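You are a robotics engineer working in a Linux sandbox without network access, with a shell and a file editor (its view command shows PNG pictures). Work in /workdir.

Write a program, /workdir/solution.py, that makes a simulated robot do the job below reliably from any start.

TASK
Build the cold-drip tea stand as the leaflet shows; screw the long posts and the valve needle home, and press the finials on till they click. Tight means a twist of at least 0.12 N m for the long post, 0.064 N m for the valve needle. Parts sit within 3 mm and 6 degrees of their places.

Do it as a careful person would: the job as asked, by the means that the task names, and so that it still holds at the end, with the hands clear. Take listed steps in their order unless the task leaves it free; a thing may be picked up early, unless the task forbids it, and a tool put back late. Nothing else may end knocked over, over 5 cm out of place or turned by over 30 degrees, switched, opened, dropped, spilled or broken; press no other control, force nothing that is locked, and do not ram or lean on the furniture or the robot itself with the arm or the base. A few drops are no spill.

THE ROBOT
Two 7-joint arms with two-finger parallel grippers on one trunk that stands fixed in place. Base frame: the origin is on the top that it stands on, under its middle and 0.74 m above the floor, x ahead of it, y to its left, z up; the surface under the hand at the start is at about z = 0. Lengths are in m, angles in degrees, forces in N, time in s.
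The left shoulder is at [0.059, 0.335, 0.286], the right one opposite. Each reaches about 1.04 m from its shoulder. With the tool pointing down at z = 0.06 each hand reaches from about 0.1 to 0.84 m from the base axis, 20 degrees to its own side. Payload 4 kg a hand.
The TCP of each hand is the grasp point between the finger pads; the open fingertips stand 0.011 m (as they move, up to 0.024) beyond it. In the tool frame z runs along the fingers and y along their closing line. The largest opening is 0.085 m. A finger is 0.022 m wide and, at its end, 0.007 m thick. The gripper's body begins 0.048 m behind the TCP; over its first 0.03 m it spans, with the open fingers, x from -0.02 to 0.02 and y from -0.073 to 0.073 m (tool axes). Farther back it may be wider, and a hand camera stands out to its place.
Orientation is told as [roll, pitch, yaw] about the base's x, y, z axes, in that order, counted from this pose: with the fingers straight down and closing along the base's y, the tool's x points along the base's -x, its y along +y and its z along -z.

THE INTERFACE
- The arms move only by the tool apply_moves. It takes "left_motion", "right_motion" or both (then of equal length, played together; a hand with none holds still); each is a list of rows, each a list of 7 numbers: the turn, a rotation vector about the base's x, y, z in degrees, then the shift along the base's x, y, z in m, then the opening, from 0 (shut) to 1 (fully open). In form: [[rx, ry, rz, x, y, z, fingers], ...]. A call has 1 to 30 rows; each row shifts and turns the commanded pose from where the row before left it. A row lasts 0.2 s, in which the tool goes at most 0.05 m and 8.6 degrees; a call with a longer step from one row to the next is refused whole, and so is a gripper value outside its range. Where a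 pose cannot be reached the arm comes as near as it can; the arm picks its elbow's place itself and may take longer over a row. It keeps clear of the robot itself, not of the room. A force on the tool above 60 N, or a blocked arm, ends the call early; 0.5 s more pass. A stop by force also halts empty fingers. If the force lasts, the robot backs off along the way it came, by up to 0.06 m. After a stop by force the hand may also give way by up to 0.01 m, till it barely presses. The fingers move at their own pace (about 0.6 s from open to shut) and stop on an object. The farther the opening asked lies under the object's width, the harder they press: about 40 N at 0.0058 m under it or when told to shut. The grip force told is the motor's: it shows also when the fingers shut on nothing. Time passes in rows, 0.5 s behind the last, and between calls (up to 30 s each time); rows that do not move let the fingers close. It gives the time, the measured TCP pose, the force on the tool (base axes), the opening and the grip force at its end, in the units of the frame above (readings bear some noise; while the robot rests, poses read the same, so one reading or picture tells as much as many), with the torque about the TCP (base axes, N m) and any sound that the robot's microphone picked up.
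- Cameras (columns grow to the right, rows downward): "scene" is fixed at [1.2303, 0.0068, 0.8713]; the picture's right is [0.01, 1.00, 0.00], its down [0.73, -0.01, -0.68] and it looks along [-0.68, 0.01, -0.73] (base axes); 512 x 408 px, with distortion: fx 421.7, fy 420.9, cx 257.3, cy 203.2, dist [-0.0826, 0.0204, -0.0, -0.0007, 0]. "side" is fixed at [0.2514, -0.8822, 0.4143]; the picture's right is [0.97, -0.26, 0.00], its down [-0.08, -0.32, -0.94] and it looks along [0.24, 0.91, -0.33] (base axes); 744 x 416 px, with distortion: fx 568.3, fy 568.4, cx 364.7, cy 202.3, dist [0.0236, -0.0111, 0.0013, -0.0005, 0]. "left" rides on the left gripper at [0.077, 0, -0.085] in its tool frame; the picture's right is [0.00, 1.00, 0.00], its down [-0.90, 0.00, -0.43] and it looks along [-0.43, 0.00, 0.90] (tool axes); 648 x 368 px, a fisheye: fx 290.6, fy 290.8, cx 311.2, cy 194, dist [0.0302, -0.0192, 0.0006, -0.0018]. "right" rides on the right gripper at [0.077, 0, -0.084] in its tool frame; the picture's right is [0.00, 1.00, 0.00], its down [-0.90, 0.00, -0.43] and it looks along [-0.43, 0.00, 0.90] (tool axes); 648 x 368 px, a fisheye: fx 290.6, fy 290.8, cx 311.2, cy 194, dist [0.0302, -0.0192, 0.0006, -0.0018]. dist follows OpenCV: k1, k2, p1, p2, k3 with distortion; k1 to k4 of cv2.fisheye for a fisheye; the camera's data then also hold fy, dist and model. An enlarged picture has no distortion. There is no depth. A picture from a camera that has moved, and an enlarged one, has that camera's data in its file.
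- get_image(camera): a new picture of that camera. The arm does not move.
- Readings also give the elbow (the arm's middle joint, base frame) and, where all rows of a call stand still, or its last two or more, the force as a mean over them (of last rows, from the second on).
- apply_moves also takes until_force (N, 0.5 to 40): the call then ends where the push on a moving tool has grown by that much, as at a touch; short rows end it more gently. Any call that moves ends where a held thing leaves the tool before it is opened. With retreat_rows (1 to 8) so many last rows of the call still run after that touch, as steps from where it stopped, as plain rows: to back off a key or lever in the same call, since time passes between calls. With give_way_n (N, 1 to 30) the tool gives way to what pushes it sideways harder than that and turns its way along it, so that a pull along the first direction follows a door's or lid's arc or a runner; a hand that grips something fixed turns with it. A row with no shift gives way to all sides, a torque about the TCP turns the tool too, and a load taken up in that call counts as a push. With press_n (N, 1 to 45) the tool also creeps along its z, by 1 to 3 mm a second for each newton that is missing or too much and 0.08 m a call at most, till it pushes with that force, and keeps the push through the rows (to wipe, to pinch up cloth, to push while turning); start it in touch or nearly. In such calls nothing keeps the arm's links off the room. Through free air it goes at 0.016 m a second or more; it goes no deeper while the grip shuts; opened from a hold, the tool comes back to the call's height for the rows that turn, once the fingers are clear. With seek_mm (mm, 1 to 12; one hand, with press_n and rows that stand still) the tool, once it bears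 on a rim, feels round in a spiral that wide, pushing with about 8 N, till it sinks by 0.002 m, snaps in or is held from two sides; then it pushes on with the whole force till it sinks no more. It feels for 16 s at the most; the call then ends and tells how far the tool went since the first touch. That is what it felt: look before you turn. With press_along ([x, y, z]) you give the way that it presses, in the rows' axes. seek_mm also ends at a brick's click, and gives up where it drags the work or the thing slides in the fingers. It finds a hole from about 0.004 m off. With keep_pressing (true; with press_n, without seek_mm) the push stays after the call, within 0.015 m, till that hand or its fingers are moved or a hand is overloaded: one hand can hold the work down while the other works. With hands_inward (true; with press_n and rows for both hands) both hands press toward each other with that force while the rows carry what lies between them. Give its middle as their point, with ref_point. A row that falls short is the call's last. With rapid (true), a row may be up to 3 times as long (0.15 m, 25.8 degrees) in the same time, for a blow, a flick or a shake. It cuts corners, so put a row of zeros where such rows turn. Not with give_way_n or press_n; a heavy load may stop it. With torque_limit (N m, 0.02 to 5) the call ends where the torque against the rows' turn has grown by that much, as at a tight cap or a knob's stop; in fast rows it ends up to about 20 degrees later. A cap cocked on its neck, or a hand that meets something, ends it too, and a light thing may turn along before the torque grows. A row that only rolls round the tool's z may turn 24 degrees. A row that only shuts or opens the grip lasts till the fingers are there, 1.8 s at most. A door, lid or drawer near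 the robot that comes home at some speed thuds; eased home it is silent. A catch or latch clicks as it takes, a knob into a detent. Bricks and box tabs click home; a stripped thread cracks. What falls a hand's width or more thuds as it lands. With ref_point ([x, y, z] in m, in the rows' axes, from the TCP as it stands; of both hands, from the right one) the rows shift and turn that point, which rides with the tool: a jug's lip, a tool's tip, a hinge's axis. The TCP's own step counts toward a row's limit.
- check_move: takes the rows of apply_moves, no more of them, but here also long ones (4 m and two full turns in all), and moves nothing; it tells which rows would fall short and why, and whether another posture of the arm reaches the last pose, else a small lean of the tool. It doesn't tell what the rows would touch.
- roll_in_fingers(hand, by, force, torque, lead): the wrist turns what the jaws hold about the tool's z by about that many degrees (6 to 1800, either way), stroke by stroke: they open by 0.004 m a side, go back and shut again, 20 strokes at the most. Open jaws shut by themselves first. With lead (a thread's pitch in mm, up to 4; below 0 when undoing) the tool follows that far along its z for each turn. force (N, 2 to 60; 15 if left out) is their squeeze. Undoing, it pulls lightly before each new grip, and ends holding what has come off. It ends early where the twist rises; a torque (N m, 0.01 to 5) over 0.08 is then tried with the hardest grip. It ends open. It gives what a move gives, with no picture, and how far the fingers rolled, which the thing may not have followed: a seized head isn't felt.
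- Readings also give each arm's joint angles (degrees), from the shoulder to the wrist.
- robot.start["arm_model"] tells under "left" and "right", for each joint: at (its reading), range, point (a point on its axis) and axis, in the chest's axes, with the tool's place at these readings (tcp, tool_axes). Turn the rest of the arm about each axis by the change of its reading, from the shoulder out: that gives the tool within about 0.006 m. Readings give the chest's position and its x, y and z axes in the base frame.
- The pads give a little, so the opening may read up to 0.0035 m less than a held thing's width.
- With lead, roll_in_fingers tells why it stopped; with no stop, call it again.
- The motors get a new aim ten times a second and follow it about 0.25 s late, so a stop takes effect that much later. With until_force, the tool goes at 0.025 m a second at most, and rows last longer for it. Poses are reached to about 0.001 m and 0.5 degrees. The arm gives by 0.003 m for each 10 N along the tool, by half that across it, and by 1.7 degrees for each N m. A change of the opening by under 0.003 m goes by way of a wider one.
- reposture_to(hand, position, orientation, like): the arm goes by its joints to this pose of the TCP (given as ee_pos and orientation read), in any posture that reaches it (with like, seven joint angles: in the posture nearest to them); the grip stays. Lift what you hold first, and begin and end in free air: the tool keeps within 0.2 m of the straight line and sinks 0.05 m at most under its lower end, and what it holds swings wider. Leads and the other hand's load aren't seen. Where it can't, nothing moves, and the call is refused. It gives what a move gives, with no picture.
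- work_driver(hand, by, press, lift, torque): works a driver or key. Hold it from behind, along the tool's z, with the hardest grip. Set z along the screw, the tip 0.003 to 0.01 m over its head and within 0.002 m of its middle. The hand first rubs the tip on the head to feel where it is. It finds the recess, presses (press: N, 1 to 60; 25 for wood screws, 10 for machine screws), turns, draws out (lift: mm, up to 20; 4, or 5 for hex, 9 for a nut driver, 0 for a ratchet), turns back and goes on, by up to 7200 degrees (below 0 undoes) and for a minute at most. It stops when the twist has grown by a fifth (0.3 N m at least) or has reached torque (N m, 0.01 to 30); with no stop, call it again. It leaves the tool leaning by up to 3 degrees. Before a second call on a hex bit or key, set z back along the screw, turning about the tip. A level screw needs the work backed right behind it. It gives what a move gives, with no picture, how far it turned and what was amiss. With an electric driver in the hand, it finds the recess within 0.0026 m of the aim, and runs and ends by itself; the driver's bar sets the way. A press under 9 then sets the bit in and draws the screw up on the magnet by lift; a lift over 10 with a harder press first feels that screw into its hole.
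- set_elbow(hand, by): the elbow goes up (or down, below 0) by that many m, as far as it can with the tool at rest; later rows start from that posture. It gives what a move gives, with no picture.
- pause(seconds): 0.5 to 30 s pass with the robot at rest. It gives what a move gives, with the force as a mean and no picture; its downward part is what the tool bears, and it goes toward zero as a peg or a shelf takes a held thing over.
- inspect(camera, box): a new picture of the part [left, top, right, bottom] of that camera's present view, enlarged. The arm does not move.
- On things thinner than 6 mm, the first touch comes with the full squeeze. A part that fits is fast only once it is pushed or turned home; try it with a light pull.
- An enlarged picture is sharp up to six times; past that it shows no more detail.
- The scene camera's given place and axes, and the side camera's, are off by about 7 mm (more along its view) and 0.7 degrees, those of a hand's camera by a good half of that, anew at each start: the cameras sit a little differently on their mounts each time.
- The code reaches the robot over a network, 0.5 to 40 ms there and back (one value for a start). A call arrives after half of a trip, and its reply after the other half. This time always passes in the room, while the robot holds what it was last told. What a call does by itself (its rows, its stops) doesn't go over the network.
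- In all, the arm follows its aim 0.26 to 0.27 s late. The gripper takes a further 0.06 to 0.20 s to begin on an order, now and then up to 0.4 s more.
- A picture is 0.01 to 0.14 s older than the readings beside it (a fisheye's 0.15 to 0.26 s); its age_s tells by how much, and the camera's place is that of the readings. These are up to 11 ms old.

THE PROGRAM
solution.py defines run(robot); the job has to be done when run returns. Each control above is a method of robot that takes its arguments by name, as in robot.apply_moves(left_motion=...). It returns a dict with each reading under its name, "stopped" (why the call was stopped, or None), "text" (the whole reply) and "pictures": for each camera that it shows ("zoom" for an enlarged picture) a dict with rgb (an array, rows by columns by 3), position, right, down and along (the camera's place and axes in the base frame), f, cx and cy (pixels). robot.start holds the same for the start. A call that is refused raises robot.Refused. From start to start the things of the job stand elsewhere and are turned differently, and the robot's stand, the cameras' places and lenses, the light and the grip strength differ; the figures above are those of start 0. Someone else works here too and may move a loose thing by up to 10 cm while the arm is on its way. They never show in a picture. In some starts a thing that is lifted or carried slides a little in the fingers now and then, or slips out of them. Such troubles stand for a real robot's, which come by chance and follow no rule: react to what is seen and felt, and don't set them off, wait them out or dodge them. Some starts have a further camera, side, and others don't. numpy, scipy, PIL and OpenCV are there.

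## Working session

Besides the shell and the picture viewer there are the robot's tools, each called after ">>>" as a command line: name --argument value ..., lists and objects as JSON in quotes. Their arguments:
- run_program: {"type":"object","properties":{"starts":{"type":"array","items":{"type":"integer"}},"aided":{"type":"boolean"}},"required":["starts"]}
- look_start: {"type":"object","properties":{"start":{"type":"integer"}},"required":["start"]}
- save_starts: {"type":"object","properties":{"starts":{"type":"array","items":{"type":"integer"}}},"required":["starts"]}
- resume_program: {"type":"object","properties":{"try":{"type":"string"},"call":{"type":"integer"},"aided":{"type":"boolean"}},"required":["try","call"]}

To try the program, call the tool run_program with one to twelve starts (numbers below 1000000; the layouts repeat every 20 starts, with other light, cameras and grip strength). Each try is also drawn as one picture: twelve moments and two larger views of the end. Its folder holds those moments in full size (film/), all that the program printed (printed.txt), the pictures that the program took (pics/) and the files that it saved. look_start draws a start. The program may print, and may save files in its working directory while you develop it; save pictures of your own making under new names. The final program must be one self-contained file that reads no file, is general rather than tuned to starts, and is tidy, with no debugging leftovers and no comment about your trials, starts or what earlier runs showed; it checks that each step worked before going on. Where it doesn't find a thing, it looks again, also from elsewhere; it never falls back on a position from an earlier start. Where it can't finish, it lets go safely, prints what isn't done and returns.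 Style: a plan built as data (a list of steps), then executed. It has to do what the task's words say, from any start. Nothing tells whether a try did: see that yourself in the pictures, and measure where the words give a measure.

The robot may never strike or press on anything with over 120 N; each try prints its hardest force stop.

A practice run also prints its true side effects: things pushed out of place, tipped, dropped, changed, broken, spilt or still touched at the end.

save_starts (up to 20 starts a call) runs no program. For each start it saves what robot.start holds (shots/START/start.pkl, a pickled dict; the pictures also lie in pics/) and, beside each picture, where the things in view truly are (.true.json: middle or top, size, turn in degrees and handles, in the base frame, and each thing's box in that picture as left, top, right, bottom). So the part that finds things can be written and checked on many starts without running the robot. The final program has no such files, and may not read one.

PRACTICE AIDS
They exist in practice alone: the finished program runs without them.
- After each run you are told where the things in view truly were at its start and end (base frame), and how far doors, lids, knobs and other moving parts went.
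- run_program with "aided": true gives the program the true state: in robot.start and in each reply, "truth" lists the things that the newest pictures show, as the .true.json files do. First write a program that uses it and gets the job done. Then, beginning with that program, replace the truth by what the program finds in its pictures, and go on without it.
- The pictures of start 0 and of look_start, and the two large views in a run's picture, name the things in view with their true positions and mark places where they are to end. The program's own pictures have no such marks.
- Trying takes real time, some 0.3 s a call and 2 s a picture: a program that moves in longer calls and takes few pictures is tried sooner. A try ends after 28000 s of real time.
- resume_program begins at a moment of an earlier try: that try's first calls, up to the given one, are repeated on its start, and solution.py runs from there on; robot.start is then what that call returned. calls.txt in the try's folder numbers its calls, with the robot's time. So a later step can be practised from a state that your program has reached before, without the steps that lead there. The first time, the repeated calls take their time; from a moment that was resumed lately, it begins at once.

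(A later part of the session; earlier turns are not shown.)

```bash
cd /workdir && cat build.sh && wc -l src/*.py && cat src/m0_head.py src/m1_shapes.py src/m2_parts.py
```

```text
#!/bin/bash
# build.sh            -> final solution.py
# build.sh dev [k=v]  -> with the logging harness (RESUME=path STOP=n)
cd /workdir
python3 - "$@" <<'P'
import glob,sys
parts=[open(f).read().strip('\n') for f in sorted(glob.glob('src/m*.py'))]
text='\n\n\n'.join(parts)+'\n'
if len(sys.argv)>1:
    cfg=dict(a.split('=',1) for a in sys.argv[2:])
    text+='\n\nCFG = '+repr(cfg)+'\n'+open('dev/harness.py').read()
    if 'EXTRA' in cfg: text+='\n'+open(cfg['EXTRA']).read()
open('solution.py','w').write(text)
compile(text,'solution.py','exec'); print(text.count('\n'),'lines')
P
   101 src/m0_head.py
   190 src/m1_shapes.py
    95 src/m2_parts.py
    64 src/m2b_hand.py
   295 src/m3_vision.py
   325 src/m4_find.py
   253 src/m5_arm.py
   181 src/m6_ways.py
   226 src/m7_cell.py
   318 src/m8_handle.py
   362 src/m9_build.py
  2410 total
"""Builds the cold-drip tea stand with two arms, guided by the hand cameras and by touch."""
import heapq
import itertools
from collections import Counter
from dataclasses import dataclass, field, replace
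from functools import cache, cached_property
from operator import itemgetter
from typing import NamedTuple

import cv2
import numpy as np
from scipy.optimize import minimize
from scipy.spatial import ConvexHull
from scipy.spatial.transform import Rotation

MM = 0.001
UP = np.array([0.0, 0.0, 1.0])
HANDS = ("left", "right")


class Trouble(Exception):
    """Something went wrong that another attempt may mend."""


# ---------------------------------------------------------------- poses

def pose(rotation=None, position=(0, 0, 0)):
    """A 4 x 4 pose."""
    out = np.eye(4)
    if rotation is not None:
        out[:3, :3] = rotation
    out[:3, 3] = position
    return out


def shift(x=0.0, y=0.0, z=0.0):
    return pose(None, (x, y, z))


def turn(axis, degrees):
    """A turn about an axis, given as 'x', 'y', 'z' or as a vector."""
    axis = np.eye(3)["xyz".index(axis)] if isinstance(axis, str) else unit(axis)
    return pose(cv2.Rodrigues(axis * np.radians(degrees))[0])


def inverse(p):
    return pose(p[:3, :3].T, -p[:3, :3].T @ p[:3, 3])


def apply(p, points):
    return np.asarray(points) @ p[:3, :3].T + p[:3, 3]


def unit(v):
    v = np.asarray(v, float)
    return v / (np.linalg.norm(v, axis=-1, keepdims=True) + 1e-12)


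def moved(p, offset):
    """The pose shifted along the base's axes."""
    return pose(p[:3, :3], p[:3, 3] + offset)


def nudged(p, step):
    """The pose shifted by step[:3] and turned in place by step[3:] (base axes, radians)."""
    return pose(cv2.Rodrigues(np.array(step[3:], float))[0] @ p[:3, :3], p[:3, 3] + step[:3])


def turn_between(a, b):
    """The rotation vector (base axes, degrees) that takes the axes of a to those of b."""
    return Rotation.from_matrix(b[:3, :3] @ a[:3, :3].T).as_rotvec(degrees=True)


def angle(a, b):
    return float(np.degrees(np.arccos(np.clip(unit(a) @ unit(b), -1, 1))))


def distance(a, b):
    return float(np.linalg.norm(a[:3, 3] - b[:3, 3]))


def heading(p):
    """Where the pose's x axis points, in degrees about the vertical."""
    return float(np.degrees(np.arctan2(p[1, 0], p[0, 0])))


def standing(position, yaw=0.0):
    return moved(turn("z", yaw), position)


def glide(start, goal, step=0.04):
    """Poses along the straight way from start to goal, one for each row."""
    spin = turn_between(start, goal)
    count = int(max(distance(start, goal) / step, np.linalg.norm(spin) / 8)) + 1
    return [nudged(start, np.r_[goal[:3, 3] - start[:3, 3], np.radians(spin)] * (k + 1) / count) for k in range(count)]


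def glide_through(poses, step):
    return [p for a, b in itertools.pairwise(poses) for p in glide(a, b, step)]


# ---------------------------------------------------------------- shapes

class Solid:
    """A profile of (radius, height) in mm, swept round an axis or, with core, round a rectangle.

    look names the colours that it shows; a solid with no look is a hole in the solids before it.
    """

    CELL = 0.25 * MM
    BORDER = 4 * MM

    def __init__(self, profile, look, at=(0, 0), core=(0, 0)):
        self.profile = np.array(profile, float) * MM
        self.at = np.array([*at, 0.0]) * MM
        self.core = np.array(core, float) * MM
        self.look, self.hole, self.glass = look, not look, "glass" in look
        self.origin = np.array([0.0, self.profile[:, 1].min() - self.BORDER])
        extent = self.profile.max(0) + self.BORDER - self.origin
        mask = np.zeros(np.ceil(extent[::-1] / self.CELL).astype(int), np.uint8)
        cv2.fillPoly(mask, [np.round((self.profile - self.origin) / self.CELL).astype(np.int32)], 1)
        self.field = self.CELL * (cv2.distanceTransform(1 - mask, cv2.DIST_L2, 5)
                                  - cv2.distanceTransform(mask, cv2.DIST_L2, 5))

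    def gap(self, points):
        """The signed distance of points from the surface."""
        p = points - self.at
        r = np.hypot(np.maximum(np.abs(p[..., 0]) - self.core[0], 0),
                     np.maximum(np.abs(p[..., 1]) - self.core[1], 0)) / self.CELL
        z = (p[..., 2] - self.origin[1]) / self.CELL
        col = np.minimum(r, self.field.shape[1] - 1)
        row = np.clip(z, 0, self.field.shape[0] - 1)
        near = self.field[(row + 0.5).astype(int), (col + 0.5).astype(int)]
        return near + self.CELL * np.hypot(r - col, z - row)

    def outline(self, radius):
        """Points on the swept-round line, their outward directions and their spacing."""
        if not self.core.any():
            count = int(np.clip(radius / MM * 3, 12, 64))
            a = np.arange(count) * 2 * np.pi / count
            return np.zeros((count, 3)), np.stack([np.cos(a), np.sin(a), 0 * a], 1), radius * a[1]
        centres, outs = [], []
        for axis, side in itertools.product((0, 1), (-1, 1)):
            span = self.core[1 - axis] - 2 * MM
            for along in np.linspace(-span, span, int(span / MM / 2.5) + 2):
                centres.append(np.insert([along, 0.0], axis, side * self.core[axis]))
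                outs.append(np.eye(3)[axis] * side)
        return np.array(centres), np.array(outs), 5 * MM

    def edges(self):
        """Rows of point, the stretch of edge that it stands for, and the normals of the faces that meet there."""
        ends = np.roll(self.profile, -1, 0)
        normals = unit(ends - self.profile)[:, ::-1] * [1, -1]
        rows = []

        def lift(out, v):
            return out * v[0] + UP * v[1]

        for k, (corner, end) in enumerate(zip(self.profile, ends)):
            before, after = normals[k - 1], normals[k]
            if self.hole:
                if not corner[0]:
                    continue
                before, after = (np.array([0, 1.0 if corner[1] > MM else -1.0]), np.array([-1.0, 0]))
            if corner[0] > 0:
                centre, out, spacing = self.outline(corner[0])
                rows.append([centre + lift(out, corner), np.cross(UP, out) * spacing,
                             lift(out, before), lift(out, after)])
            if self.hole or self.core.any() or min(corner[0], end[0]) == 0 or after[0] < 0.2:
                continue
            a = np.arange(48) * np.pi / 24
            out, left, right = (np.stack([np.cos(a + d), np.sin(a + d), 0 * a], 1)
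                                for d in (0, -np.pi / 48, np.pi / 48))
            count = int(np.ceil(np.linalg.norm(end - corner) / (2.5 * MM)))
            for s in (np.arange(count) + 0.5) / count:
                rows.append([lift(out, corner + s * (end - corner)), lift(out, (end - corner) / count),
                             lift(left, after), lift(right, after)])
        rows = np.concatenate([np.stack(row, 1) for row in rows])
        rows[:, 0] += self.at
        return rows


class Shape:
    """A part made of solids; its origin is the middle of its foot and its z points up."""

    def __init__(self, *solids):
        self.solids = solids
        self.take_edges([solid.edges() for solid in solids])

    def take_edges(self, rows):
        self.edges = np.concatenate(rows)
        self.point, self.tangent, self.normal_a, self.normal_b = self.edges.swapaxes(0, 1)
        self.crease = np.sum(self.normal_a * self.normal_b, 1) < 0.5
        self.height = self.point[:, 2].max()
        self.radius = np.hypot(*self.point[:, :2].T).max()
        self.middle = UP * self.height / 2
        self.reach = np.linalg.norm(self.point - self.middle, axis=1).max()

    @cached_property
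    def hull(self):
        """A few points over the part's outside."""
        return thinned(self.point, 6 * MM)

    @cached_property
    def swatches(self):
        """Points spread inside the part, by the look that they have."""
        draw = np.random.default_rng(0)
        found = {}
        for solid in self.solids:
            if not solid.hole:
                half = solid.core + solid.profile[:, 0].max()
                low, high = np.r_[-half, solid.profile[:, 1].min()], np.r_[half, solid.profile[:, 1].max()]
                points = solid.at + draw.uniform(low, high, (4000, 3))
                inside = points[np.maximum(solid.gap(points), self.gap(points)) < -1.2 * MM]
                count = 6 if found else 36
                found.setdefault(solid.look, []).extend(spread_out(inside, count))
        return {look: np.array(points) for look, points in found.items()}

    def gap(self, points, opaque=False):
        """The signed distance of points (in the part's frame) from the part."""
        out = np.full(points.shape[:-1], np.inf)
        for solid in self.solids:
            if solid.hole:
                out = np.maximum(out, -solid.gap(points))
            elif not (opaque and solid.glass):
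                out = np.minimum(out, solid.gap(points))
        return out

    def blocks(self, points, eye):
        """Which of the points (in the part's frame) the part hides from the eye."""
        ray = unit(eye - points)
        to_middle = self.middle - points
        along = np.sum(ray * to_middle, 1)
        half = np.sqrt(np.maximum(self.reach ** 2 - np.sum(to_middle ** 2, 1) + along ** 2, 0))
        depth = np.maximum(along - half, 0.8 * MM)
        hidden = np.zeros(len(points), bool)
        live = np.flatnonzero(depth < along + half)
        for _ in range(40):
            if not len(live):
                break
            gap = self.gap(points[live] + ray[live] * depth[live, None], opaque=True)
            hidden[live] = gap < -0.6 * MM
            depth[live] += np.maximum(gap, MM)
            live = live[~hidden[live] & (depth[live] < (along + half)[live])]
        return hidden

    def visible_edges(self, eye):
        """The indices of the edge points that show from the eye (in the part's frame)."""
        ray = eye - self.point
        front_a = np.sum(ray * self.normal_a, 1) > 0
        front_b = np.sum(ray * self.normal_b, 1) > 0
        index = np.flatnonzero((front_a != front_b) | (front_a & self.crease))
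        return index[~self.blocks(self.point[index], eye)]


class Assembly(Shape):
    """Shapes that are joined at fixed poses."""

    def __init__(self, members):
        self.members = [(shape, inverse(place)) for shape, place in members]
        self.take_edges([shape.edges @ place[:3, :3].T + np.outer([1, 0, 0, 0], place[:3, 3])
                         for shape, place in members])

    def gap(self, points, opaque=False):
        return np.min([shape.gap(apply(back, points), opaque) for shape, back in self.members], 0)


def thinned(points, spacing):
    """One of the points for each cube of that size."""
    return points[np.unique(np.round(points / spacing), axis=0, return_index=True)[1]]


def spread_out(points, count):
    """So many of the points, chosen far from one another."""
    chosen, gaps = [], np.linalg.norm(points - points[0], axis=1)
    for _ in range(count):
        chosen.append(points[gaps.argmax()])
        gaps = np.minimum(gaps, np.linalg.norm(points - chosen[-1], axis=1))
    return np.array(chosen)


def rod(radius, low, high, bevel=0.0):
    """The profile of a cylinder whose upper rim may be bevelled."""
    rim = [(radius, high - bevel), (radius - bevel, high)] if bevel else [(radius, high)]
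    return [(0, low), (radius, low), *rim, (0, high)]


def tube(inner, outer, low, high):
    return [(inner, low), (outer, low), (outer, high), (inner, high)]


WOOD, BRASS, HOLE = ("wood", "glossy wood"), ("brass",), ()
POST_X = 75
OBLONG = ("plinth", "shelf")

SHAPES = {
    "plinth": Shape(Solid([(0, 0), (0.5, 0), (2, 1.5), (2, 14.8), (0.8, 16), (0, 16)], WOOD, core=(98, 53)),
                    Solid(tube(31, 34, 16, 19), BRASS),
                    *(Solid(rod(3, 16, 27, 0.8), BRASS, at=(x, 0)) for x in (POST_X, -POST_X))),
    "shelf": Shape(Solid(rod(1, 0, 10), WOOD, core=(94, 28)), Solid(rod(23, 0, 10), HOLE),
                   *(Solid(rod(4.6, 0, 10), HOLE, at=(x, 0)) for x in (POST_X, -POST_X))),
    "long post": Shape(Solid(rod(11, 0, 100), (*WOOD, "shaded wood", "dark wood")),
                       Solid(rod(4, 100, 120, 1), BRASS)),
    "short post": Shape(Solid(rod(11, 0, 70), ("dark wood", "shaded wood")), Solid(rod(4, 70, 87, 1), BRASS)),
    "coaster": Shape(Solid(rod(29, 0, 12), ("wood",))),
    "beaker": Shape(Solid([(0, 0), (27, 0), (27, 64), (24, 64), (24, 5), (0, 5)], ("white",))),
    "dripper": Shape(Solid([(0, 0), (21.7, 0), (21.7, 24), (27, 24), (27, 50), (23, 50), (18, 4), (0, 4)],
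                           ("green",))),
    "strainer": Shape(Solid([(0, 0), (15.5, 0), (17.5, 2), (17.5, 36.5), (26, 36.5), (26, 44.7), (15.5, 44.7),
                             (15.5, 35.5), (0, 35.5)], ("white", "steel", "black", "leaves")),
                      Solid(rod(15.5, 31, 35.5), ("leaves",))),
    "spreader": Shape(Solid([(0, 0), (13.7, 0), (13.7, 6), (22, 6), (22, 9), (7, 9), (7, 23), (0, 23)], ("red",))),
    "finial": Shape(Solid([(0, 9), (4.3, 9), (4.3, 1), (5.4, 1), (5.4, 0), (10.3, 0), (10.8, 1), (10.8, 8.3),
                           (10.4, 8.6), (10.8, 8.9), (10.8, 12.6), (8.1, 17.6), (3.5, 19.7), (0, 20)], BRASS)),
    "tank": Shape(Solid([(0, 0), (21, 0), (21, 9), (28, 9), (28, 75), (25, 75), (25, 12), (0, 12)], ("glass", "steel")),
                  Solid(rod(11.7, 12, 26), BRASS)),
    "lid": Shape(Solid([(11, 0), (24, 0), (24, 6), (28, 6), (28, 15.5), (27, 16.5), (11, 16.5)],
                       ("black", "steel"))),
    "needle": Shape(Solid([(0, 70), (9, 70), (9, 86.5), (7.2, 90), (0, 90)], ("orange",)),
                    Solid(rod(3, 0, 70), BRASS)),
    "leaflet": Shape(Solid(rod(1, -8, 1), ("paper",), core=(212, 153))),
    "table": Shape(Solid(rod(2, -200, 0), ("table",), core=(1200, 1200))),
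    "pillar": Shape(Solid(rod(60, 0, 340), ("white",))),
    "mast": Shape(Solid(rod(60, 0, 700), ("steel",))),
    "joint": Shape(Solid([(0, -50), (35, -35), (50, 0), (35, 35), (0, 50)], ("white",))),
    "peg": Shape(Solid(rod(4, 0, 12), ("steel",))),
    "holder": Shape(Solid(rod(10, 0, 42), WOOD)),
}

# For each part, in mm: its width where it is gripped, the heights between which it has that width,
# and the height that the fingers must stay above as it is seated (on the plinth they close in light touch with it).
GRIPS = {
    "plinth": (68, 16, 19, 14),
    "shelf": (58, 0, 10, -3),
    "long post": (22, 0, 100, 30),
    "short post": (22, 0, 70, 20),
    "coaster": (58, 0, 12, 5.5),
    "beaker": (54, 0, 64, 10),
    "dripper": (54, 24, 50, 29),
    "strainer": (52, 36.5, 44.7, 38),
    "spreader": (14, 9, 23, 11.5),
    "finial": (22, 0, 13, 2.5),
    "tank": (56, 9, 75, 20),
    "lid": (56, 6, 16, 8.5),
    "needle": (18, 70, 88, 69),
}


@dataclass(eq=False)
class Thing:
    """A shape at a pose, from which the hand keeps a margin away."""
    name: str
    pose: np.ndarray = None
    shape: Shape = None
    margin: float = 2.5 * MM
    score: float = 1.0  # how surely it was seen there; 0 when it is lost
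    known: bool = False  # whether it is clear how it lies
    hemmed_in: bool = False  # whether no grasp was found for it when last tried

    def __post_init__(self):
        self.shape = self.shape or SHAPES[self.name]

    @property
    def middle(self):
        return apply(self.pose, self.shape.middle)

    @property
    def tilt(self):
        return angle(self.pose[:3, 2], UP)

    @property
    def stands_plainly(self):
        """Whether it is upright, and of a shape that shows this from afar."""
        return self.tilt < 6 and self.name != "finial"

    @property
    def width(self):
        return GRIPS[self.name][0] * MM

    @property
    def waist(self):
        """The middle of the stretch where it is gripped, in its own frame."""
        return UP * np.mean(GRIPS[self.name][1:3]) * MM

    def lose(self):
        self.score, self.known = 0.0, False
```

```bash
cd /workdir && cat src/m2b_hand.py src/m3_vision.py
```

```text
# ---------------------------------------------------------------- the hand

DOWN = pose(np.diag([-1.0, 1.0, -1.0]))
WIDEST = 0.085
PAD_HALF_WIDTH = 0.011
PALM = 0.043


def fingertip(width):
    """How far the fingertips stand beyond the TCP at this opening."""
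    return np.sqrt(0.05715 ** 2 - (width / 2 - 0.005) ** 2) - 0.0321


def finger_ends(width):
    """The corners of the fingers' ends in the tool's frame."""
    return np.array([(x, side * (width / 2 + y), fingertip(width)) for x in (-PAD_HALF_WIDTH, PAD_HALF_WIDTH)
                     for y in (0, 7 * MM) for side in (-1, 1)])


def hand_blocks(width):
    """Convex blocks (corner lists, tool frame) that make up the hand: two fingers first, then the rest."""
    y, tip, shut = width / 2 / MM, fingertip(width) / MM, 1 - width / WIDEST

    def prism(low, high, outline, side=1):
        return np.array([(x, side * b, c) for x in (low, high) for b, c in outline]) * MM

    def box(low, high, half, top, bottom):
        return prism(low, high, [(-half, top), (half, top), (half, bottom), (-half, bottom)])

    def barrel(radius, top, bottom):
        return np.array([(radius * np.cos(a), radius * np.sin(a), z)
                         for a in np.arange(12) * np.pi / 6 for z in (top, bottom)]) * MM

    finger = [(y, tip), (y + 7, tip), (y + 14, tip - 30), (y, tip - 38)]
    knuckle = [(y, tip - 38), (y + 14, tip - 30), (y + 32, tip - 47), (y + 32, tip - 56), (y + 2, tip - 50)]
    link = [(y + 2, tip - 46), (y + 32, tip - 52), (70 - 7 * shut, -90 + 24 * shut), (30, -92), (8, -76)]
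    return [*(prism(-half, half, outline, side) for half, outline in ((11, finger), (14, knuckle), (19.5, link))
              for side in (-1, 1)),
            box(-22, 22, 20, -50, -90), box(-37, 37, 38, -70, -100), barrel(39, -85, -230), barrel(50, -230, -355),
            box(35, 90, 22, -83, -125), box(35, 82, 46, -122, -158), box(-59, -30, 16, -68, -112)]


@cache
def hand_cloud(millimetres):
    """Balls (x, y, z, radius) over the hand's surface at this opening."""
    balls = []
    for k, block in enumerate(hand_blocks(millimetres * MM)):
        spacing, radius = np.array((4, 0) if k < 2 else (9, 2) if k < 7 else (30, 8) if k == 9 else (16, 5)) * MM
        shares = np.array([(i, j, 16 - i - j) for i in range(17) for j in range(17 - i)]) / 16
        faces = (shares @ block[ConvexHull(block).simplices]).reshape(-1, 3)
        points = thinned(np.concatenate([block, faces]), spacing)
        balls.append(np.c_[points, np.full(len(points), radius)])
    return np.concatenate(balls)


def tool_cloud(width, shape=None, held=None):
    """Balls over the hand and over a part that it holds at the pose held (in the tool's frame)."""
    hand = hand_cloud(round(width / MM))
    if shape is None:
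        return hand
    points = apply(held, shape.hull)
    return np.concatenate([hand, np.c_[points, np.zeros(len(points))]])


# ---------------------------------------------------------------- pictures

# Mean and spread of log(red / green), log(blue / green) and log brightness, all relative to the mat.
COLOURS = {
    "mat": ((0.0, 0.0, -0.1), (0.02, 0.035, 0.3)),
    "table": ((0.19, -0.32, 0.2), (0.02, 0.03, 0.25)),
    "floor": ((0.24, -0.55, -0.4), (0.03, 0.06, 0.25)),
    "white": ((0.13, -0.18, 0.15), (0.025, 0.04, 0.3)),
    "paper": ((0.17, -0.225, 0.33), (0.015, 0.02, 0.2)),
    "black": ((0.13, -0.15, -1.0), (0.03, 0.04, 0.45)),
    "steel": ((0.08, -0.14, -0.55), (0.06, 0.1, 0.25)),
    "glass": ((0.05, -0.14, -0.05), (0.03, 0.05, 0.2)),
    "wood": ((0.36, -0.52, 0.15), (0.04, 0.07, 0.25)),
    "glossy wood": ((0.26, -0.31, 0.42), (0.04, 0.08, 0.15)),
    "shaded wood": ((0.35, -0.37, -0.4), (0.07, 0.13, 0.2)),
    "dark wood": ((0.3, -0.22, -0.9), (0.08, 0.1, 0.3)),
    "brass": ((0.36, -1.05, -0.45), (0.07, 0.22, 0.45)),
    "green": ((-0.33, -0.53, -0.7), (0.12, 0.1, 0.45)),
    "leaves": ((-0.06, -0.5, -0.5), (0.07, 0.1, 0.3)),
    "red": ((1.05, -0.24, -0.3), (0.28, 0.07, 0.4)),
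    "orange": ((0.75, -0.95, 0.0), (0.15, 0.22, 0.3)),
}


def log_colour(rgb):
    log = np.log(rgb + 8.0)
    return np.stack([log[..., 0] - log[..., 1], log[..., 2] - log[..., 1], log.mean(-1)], -1)


def mat_colour(views):
    """The colour of the mat, which is the large blue area in the views."""
    seen = np.concatenate([log_colour(v.image[::4, ::4])[v.clear[::2, ::2] > 0] for v in views])
    seen = seen[seen[:, 2] > np.median(seen[:, 2]) - 0.5]
    blueness = seen[:, 1] - seen[:, 0]
    return np.median(seen[blueness > np.percentile(blueness, 96) - 0.08], 0)


@dataclass
class Camera:
    """What is learnt about a hand's camera: how it sits on its mount, and how it sees the mat."""
    mount: np.ndarray = field(default_factory=lambda: np.eye(4))
    mat_colour: np.ndarray = None
    sightings: list = field(default_factory=list)  # views of the plinth, with its pose in them


def camera_pose(picture):
    axes = np.stack([picture[k] for k in ("right", "down", "along")], 1)
    return pose(Rotation.from_matrix(axes).as_matrix(), picture["position"])


class View:
    """An enlarged picture from a hand's camera, taken with the tool at this pose and opening.

    Maps of what its pixels show have half its size.
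    """

    def __init__(self, picture, camera, tool, width):
        self.camera, self.tool, self.width = camera, tool, width
        self.focal, self.centre = picture["f"], np.array([picture["cx"], picture["cy"]])
        self.given = camera_pose(picture)
        self.image = cv2.GaussianBlur(np.ascontiguousarray(picture["rgb"], np.uint8), (0, 0), 0.8)
        self.mask_hand()

    @property
    def pose(self):
        return self.given @ self.camera.mount

    @property
    def eye(self):
        return self.pose[:3, 3]

    def mask_hand(self):
        """Marks the pixels that show the room, rather than the picture's border or the hand."""
        self.clear = np.zeros(self.image[::2, ::2].shape[:2], np.uint8)
        self.clear[2:-2, 2:-2] = 1
        for block in hand_blocks(self.width)[:7]:
            self.paint(self.clear, apply(self.tool, block), 0, int(self.focal / 100) + 1)

    def paint(self, mask, points, value, border):
        """Fills the outline of the points in a map."""
        hull = cv2.convexHull(np.round(np.clip(self.project(points) / 2, -3000, 3000)).astype(np.int32))
        cv2.fillConvexPoly(mask, hull, value)
        cv2.polylines(mask, [hull], True, value, border)

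    def project(self, points, camera=None):
        """Where points of the base frame lie in the picture."""
        p = apply(inverse(self.pose if camera is None else camera), points)
        return p[..., :2] / np.maximum(p[..., 2:], 0.01) * self.focal + self.centre

    def read(self, values, uv):
        """A map's values at the picture's pixels uv."""
        at = np.clip(uv / 2 + 0.5, 0, np.array(values.shape[::-1]) - 1).astype(int)
        return values[at[..., 1], at[..., 0]]

    def lay_flat(self, values, grid, z):
        """A map's values at the points of a grid at the height z."""
        corner, step = grid[0, 0], grid[1, 1] - grid[0, 0]
        plane = np.array([[0, step[0], corner[0]], [step[1], 0, corner[1]], [0, 0, z], [0, 0, 1]])
        lens = np.array([[self.focal, 0, self.centre[0]], [0, self.focal, self.centre[1]], [0, 0, 2]])
        return cv2.warpPerspective(values, lens @ inverse(self.pose)[:3] @ plane, grid.shape[1::-1],
                                   flags=cv2.INTER_NEAREST | cv2.WARP_INVERSE_MAP)

    @cached_property
    def colours(self):
        """For each of the COLOURS, a map of how likely each pixel shows it (0 to 255)."""
        seen = log_colour(cv2.pyrDown(np.float32(self.image))) - np.float32(self.camera.mat_colour)
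        odds = {name: np.exp(-0.5 * np.sum(((seen - np.float32(mean)) / np.float32(spread)) ** 2, -1))
                / np.sqrt(np.prod(spread), dtype=np.float32) for name, (mean, spread) in COLOURS.items()}
        total = sum(odds.values()) + 0.2
        return {name: cv2.GaussianBlur(np.uint8(255 * value / total), (3, 3), 0.5) for name, value in odds.items()}

    def likeness(self, colours):
        return sum(np.float32(self.colours[name]) for name in colours) * self.clear / 255

    def shows(self, uv):
        return self.read(self.clear, uv) > 0

    def shows_points(self, points, uv):
        """The same for points at these pixels; the fingers cannot hide what lies between them."""
        framed = np.all((uv > 4) & (uv < np.array(self.image.shape[1::-1]) - 4), -1)
        between = np.abs((points - self.tool[:3, 3]) @ self.tool[:3, 1]) < self.width / 2 - MM
        return self.shows(uv) | framed & between

    def sample(self, uv):
        uv = np.float32(uv)
        return np.float32(cv2.remap(self.image, uv[..., 0], uv[..., 1], cv2.INTER_LINEAR, None, cv2.BORDER_REPLICATE))


@dataclass
class Edges:
    """The edge points of a shape that a view shows, and where and how clearly they were found in it."""
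    view: View
    point: np.ndarray  # in the shape's frame
    pixel: np.ndarray
    across: np.ndarray
    metres: np.ndarray  # a pixel's size there
    length: np.ndarray  # of the edge that the point stands for, as it is seen
    strength: np.ndarray = None

    def errors(self, place, camera=None):
        uv = self.view.project(apply(place, self.point), camera)
        return np.sum((uv - self.pixel) * self.across, 1) * self.metres

    def distinct_length(self):
        """The lengths, shared out where several edges run together in the picture."""
        size = 5 * MM
        cell = np.round(self.pixel * self.metres.sum() / max(len(self.metres), 1) / size) @ [1, 10000]
        cell = np.unique(cell, return_inverse=True)[1]
        return self.length * np.minimum(1, 1.1 * size / np.bincount(cell, self.length)[cell])


class Fit(NamedTuple):
    """A pose laid on pictures, the share of the shape's edges that were found, and the length of all of them."""
    place: np.ndarray
    quality: float
    length: float

    @property
    def evidence(self):
        """Edges that are found speak for the pose, and those that are missing against it."""
        return self.length * (self.quality - 0.35)


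def edges_in_view(view, shape, place, screens=()):
    """The edges that the shape would show at that place, behind the screens (shape, pose)."""
    index = shape.visible_edges(apply(inverse(place), view.eye))
    points = apply(place, shape.point[index])
    uv = view.project(points)
    along = view.project(points + shape.tangent[index] @ place[:3, :3].T) - uv
    metres = (points - view.eye) @ view.pose[:3, 2] / view.focal
    length = np.linalg.norm(along, axis=1) * metres
    keep = view.shows_points(points, uv) & (length > 0.2 * np.linalg.norm(shape.tangent[index], axis=1))
    for other, other_place in screens:
        back = inverse(other_place)
        keep[keep] = ~other.blocks(apply(back, points[keep]), apply(back, view.eye))
    across = unit(along[keep])[:, ::-1] * [1, -1]
    return Edges(view, shape.point[index[keep]], uv[keep], across, metres[keep], length[keep], np.zeros(keep.sum()))


def match_edges(view, shape, place, spread, screens=()):
    """Looks across each edge of the shape, about spread metres far, for an edge in the picture that runs alike."""
    edges = edges_in_view(view, shape, place, screens)
    if not len(edges.point):
        return edges
    sigma = max(spread / np.median(edges.metres), 1.0)
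    step = max(0.5, sigma / 12)
    offsets = np.arange(-int(2.5 * sigma / step) - 3, int(2.5 * sigma / step) + 4) * step
    line = edges.pixel[:, None] + edges.across[:, None] * offsets[:, None]
    aside = (edges.across[:, ::-1] * [1, -1])[:, None] * 1.5
    left, middle, right = (view.sample(line + k * aside) for k in (-1, 0, 1))
    colours = (left + middle + right) / 3
    slope = np.linalg.norm(colours[:, 2:] - colours[:, :-2], axis=2) / (2 * step)
    slope -= np.linalg.norm(left - right, axis=2)[:, 1:-1] / 3
    slope /= 40 + colours[:, 1:-1].mean(2)
    peak = (slope[:, 1:-1] > slope[:, :-2]) & (slope[:, 1:-1] >= slope[:, 2:])
    merit = peak * np.minimum(slope[:, 1:-1], 0.15) * np.exp(-0.5 * (offsets[2:-2] / sigma) ** 2)
    best, row = merit.argmax(1) + 1, np.arange(len(line))
    a, b, c = slope[row, best - 1], slope[row, best], slope[row, best + 1]
    offset = offsets[best + 1] + step * np.clip(0.5 * (a - c) / (a - 2 * b + c - 1e-9), -0.5, 0.5)
    edges.pixel = edges.pixel + edges.across * offset[:, None]
    edges.strength = np.clip((b - 0.01) / 0.04, 0, 1) * (merit.max(1) > 0)
    return edges


def best_shift(shape, views, place, axes, reach, screens=(), steps=8):
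    """The pose shifted along two axes, by up to reach, to where the pictures have most of the shape's edges."""
    span = np.linspace(-reach, reach, 2 * steps + 1)
    shifts = (span[:, None, None] * axes[0] + span[:, None] * axes[1]).reshape(-1, 3)
    merit = np.zeros(len(shifts))
    for view in views:
        edges = edges_in_view(view, shape, place, screens)
        if len(edges.point):
            points = apply(place, edges.point[::2])[:, None] + shifts
            uv = view.project(points)
            half = max(0.6 * reach / steps / np.median(edges.metres), 1.0) * edges.across[::2, None]
            a, b = view.sample(uv + half), view.sample(uv - half)
            contrast = np.linalg.norm(a - b, axis=2) / (40 + (a + b).mean(2) / 2)
            merit += np.average(np.minimum(contrast, 0.3) * view.shows_points(points, uv), 0, edges.length[::2])
    return moved(place, shifts[np.argmax(merit * (1 - 0.05 * np.linalg.norm(shifts, axis=1) / reach))])


def robust_step(errors, strength, count, spread, prior=None):
    """One Gauss-Newton step; errors(step) and prior(step) give residuals, the latter in sigmas."""
    probes = np.eye(count) * 1e-5
    now = errors(np.zeros(count))
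    slopes = np.stack([errors(p) - now for p in probes], 1) / 1e-5
    weight = strength / (1 + (now / (0.6 * spread)) ** 2) ** 2 / (2 * spread) ** 2
    normal, pull = slopes.T @ (slopes * weight[:, None]), slopes.T @ (weight * now)
    if prior:
        off = prior(np.zeros(count))
        bend = np.stack([prior(p) - off for p in probes], 1) / 1e-5
        normal, pull = normal + bend.T @ bend, pull + bend.T @ off
    return -np.linalg.solve(normal + np.eye(count) * 1e2, pull)


def fit_pose(shape, views, start, sigma, frame=None, spreads=(3, 2, 1.5, 1, 0.6, 0.4), screens=(), slack=0.6 * MM):
    """Lays the shape on the pictures' edges.

    sigma tells how far it may shift (mm) and turn (degrees) from start, along the axes of frame.
    """
    frame = pose(None, apply(start, shape.middle)) if frame is None else frame
    scale = np.maximum(sigma, 1e-3) * np.repeat([MM, np.pi / 180], 3)
    local, state = inverse(frame) @ start, np.zeros(6)

    def placed(step):
        return frame @ nudged(np.eye(4), state + step) @ local

    for spread in spreads:
        matches = [match_edges(view, shape, placed(0), spread * MM, screens) for view in views]
        strength = np.concatenate([m.strength for m in matches])
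        if len(strength) < 8:
            return Fit(start, 0.0, 0.0)

        def errors(step):
            return np.concatenate([m.errors(placed(step)) for m in matches])

        for _ in range(2):
            state = state + robust_step(errors, strength, 6, spread * MM, lambda step: (state + step) / scale)
    limit = np.concatenate([np.maximum(slack, 0.9 * m.metres) for m in matches])
    length, found = np.concatenate([m.distinct_length() for m in matches]), np.abs(errors(0)) < limit
    return Fit(placed(0), np.average(np.minimum(2 * strength, 1) * found, weights=length), length.sum())


def calibrate(camera, views, plinth):
    """Finds the camera's seat on its mount from these and earlier views of the plinth.

    Returns the plinth's pose, or None if the views do not show it there.
    """
    sightings, before = [*camera.sightings, (views, plinth)], camera.mount
    scale = np.repeat([5 * MM, np.radians(0.5)], 3)
    state = np.r_[before[:3, 3], np.radians(turn_between(np.eye(4), before)), np.zeros(3 * len(sightings))]

    def placed(step):
        """The mount, and the plinth's pose in each sighting."""
        mount, shifts = (state + step)[:6], (state + step)[6:].reshape(-1, 3)
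        return nudged(np.eye(4), mount), [nudged(place, [x, y, 0, 0, 0, yaw])
                                          for (_, place), (x, y, yaw) in zip(sightings, shifts)]

    def errors(step):
        mount, places = placed(step)
        return np.concatenate([m.errors(places[k], m.view.given @ mount) for k, m in matches])

    for spread in (6, 5, 4, 3, 2, 1.5, 1, 0.7, 0.5, 0.4, 0.3)[3 * bool(camera.sightings):]:
        camera.mount, places = placed(0)
        matches = [(k, match_edges(view, SHAPES["plinth"], places[k], spread * MM))
                   for k, (seen, _) in enumerate(sightings) for view in seen]
        strength = np.concatenate([m.strength for _, m in matches])
        for _ in range(2):
            state += robust_step(errors, strength, len(state), spread * MM, lambda step: (state + step)[:6] / scale)
    camera.mount, places = placed(0)
    if fit_pose(SHAPES["plinth"], views, places[-1], np.zeros(6), spreads=(0.4,)).quality < 0.45:
        camera.mount = before
        return None
    camera.sightings.append((views, places[-1]))
    return places[-1]
```

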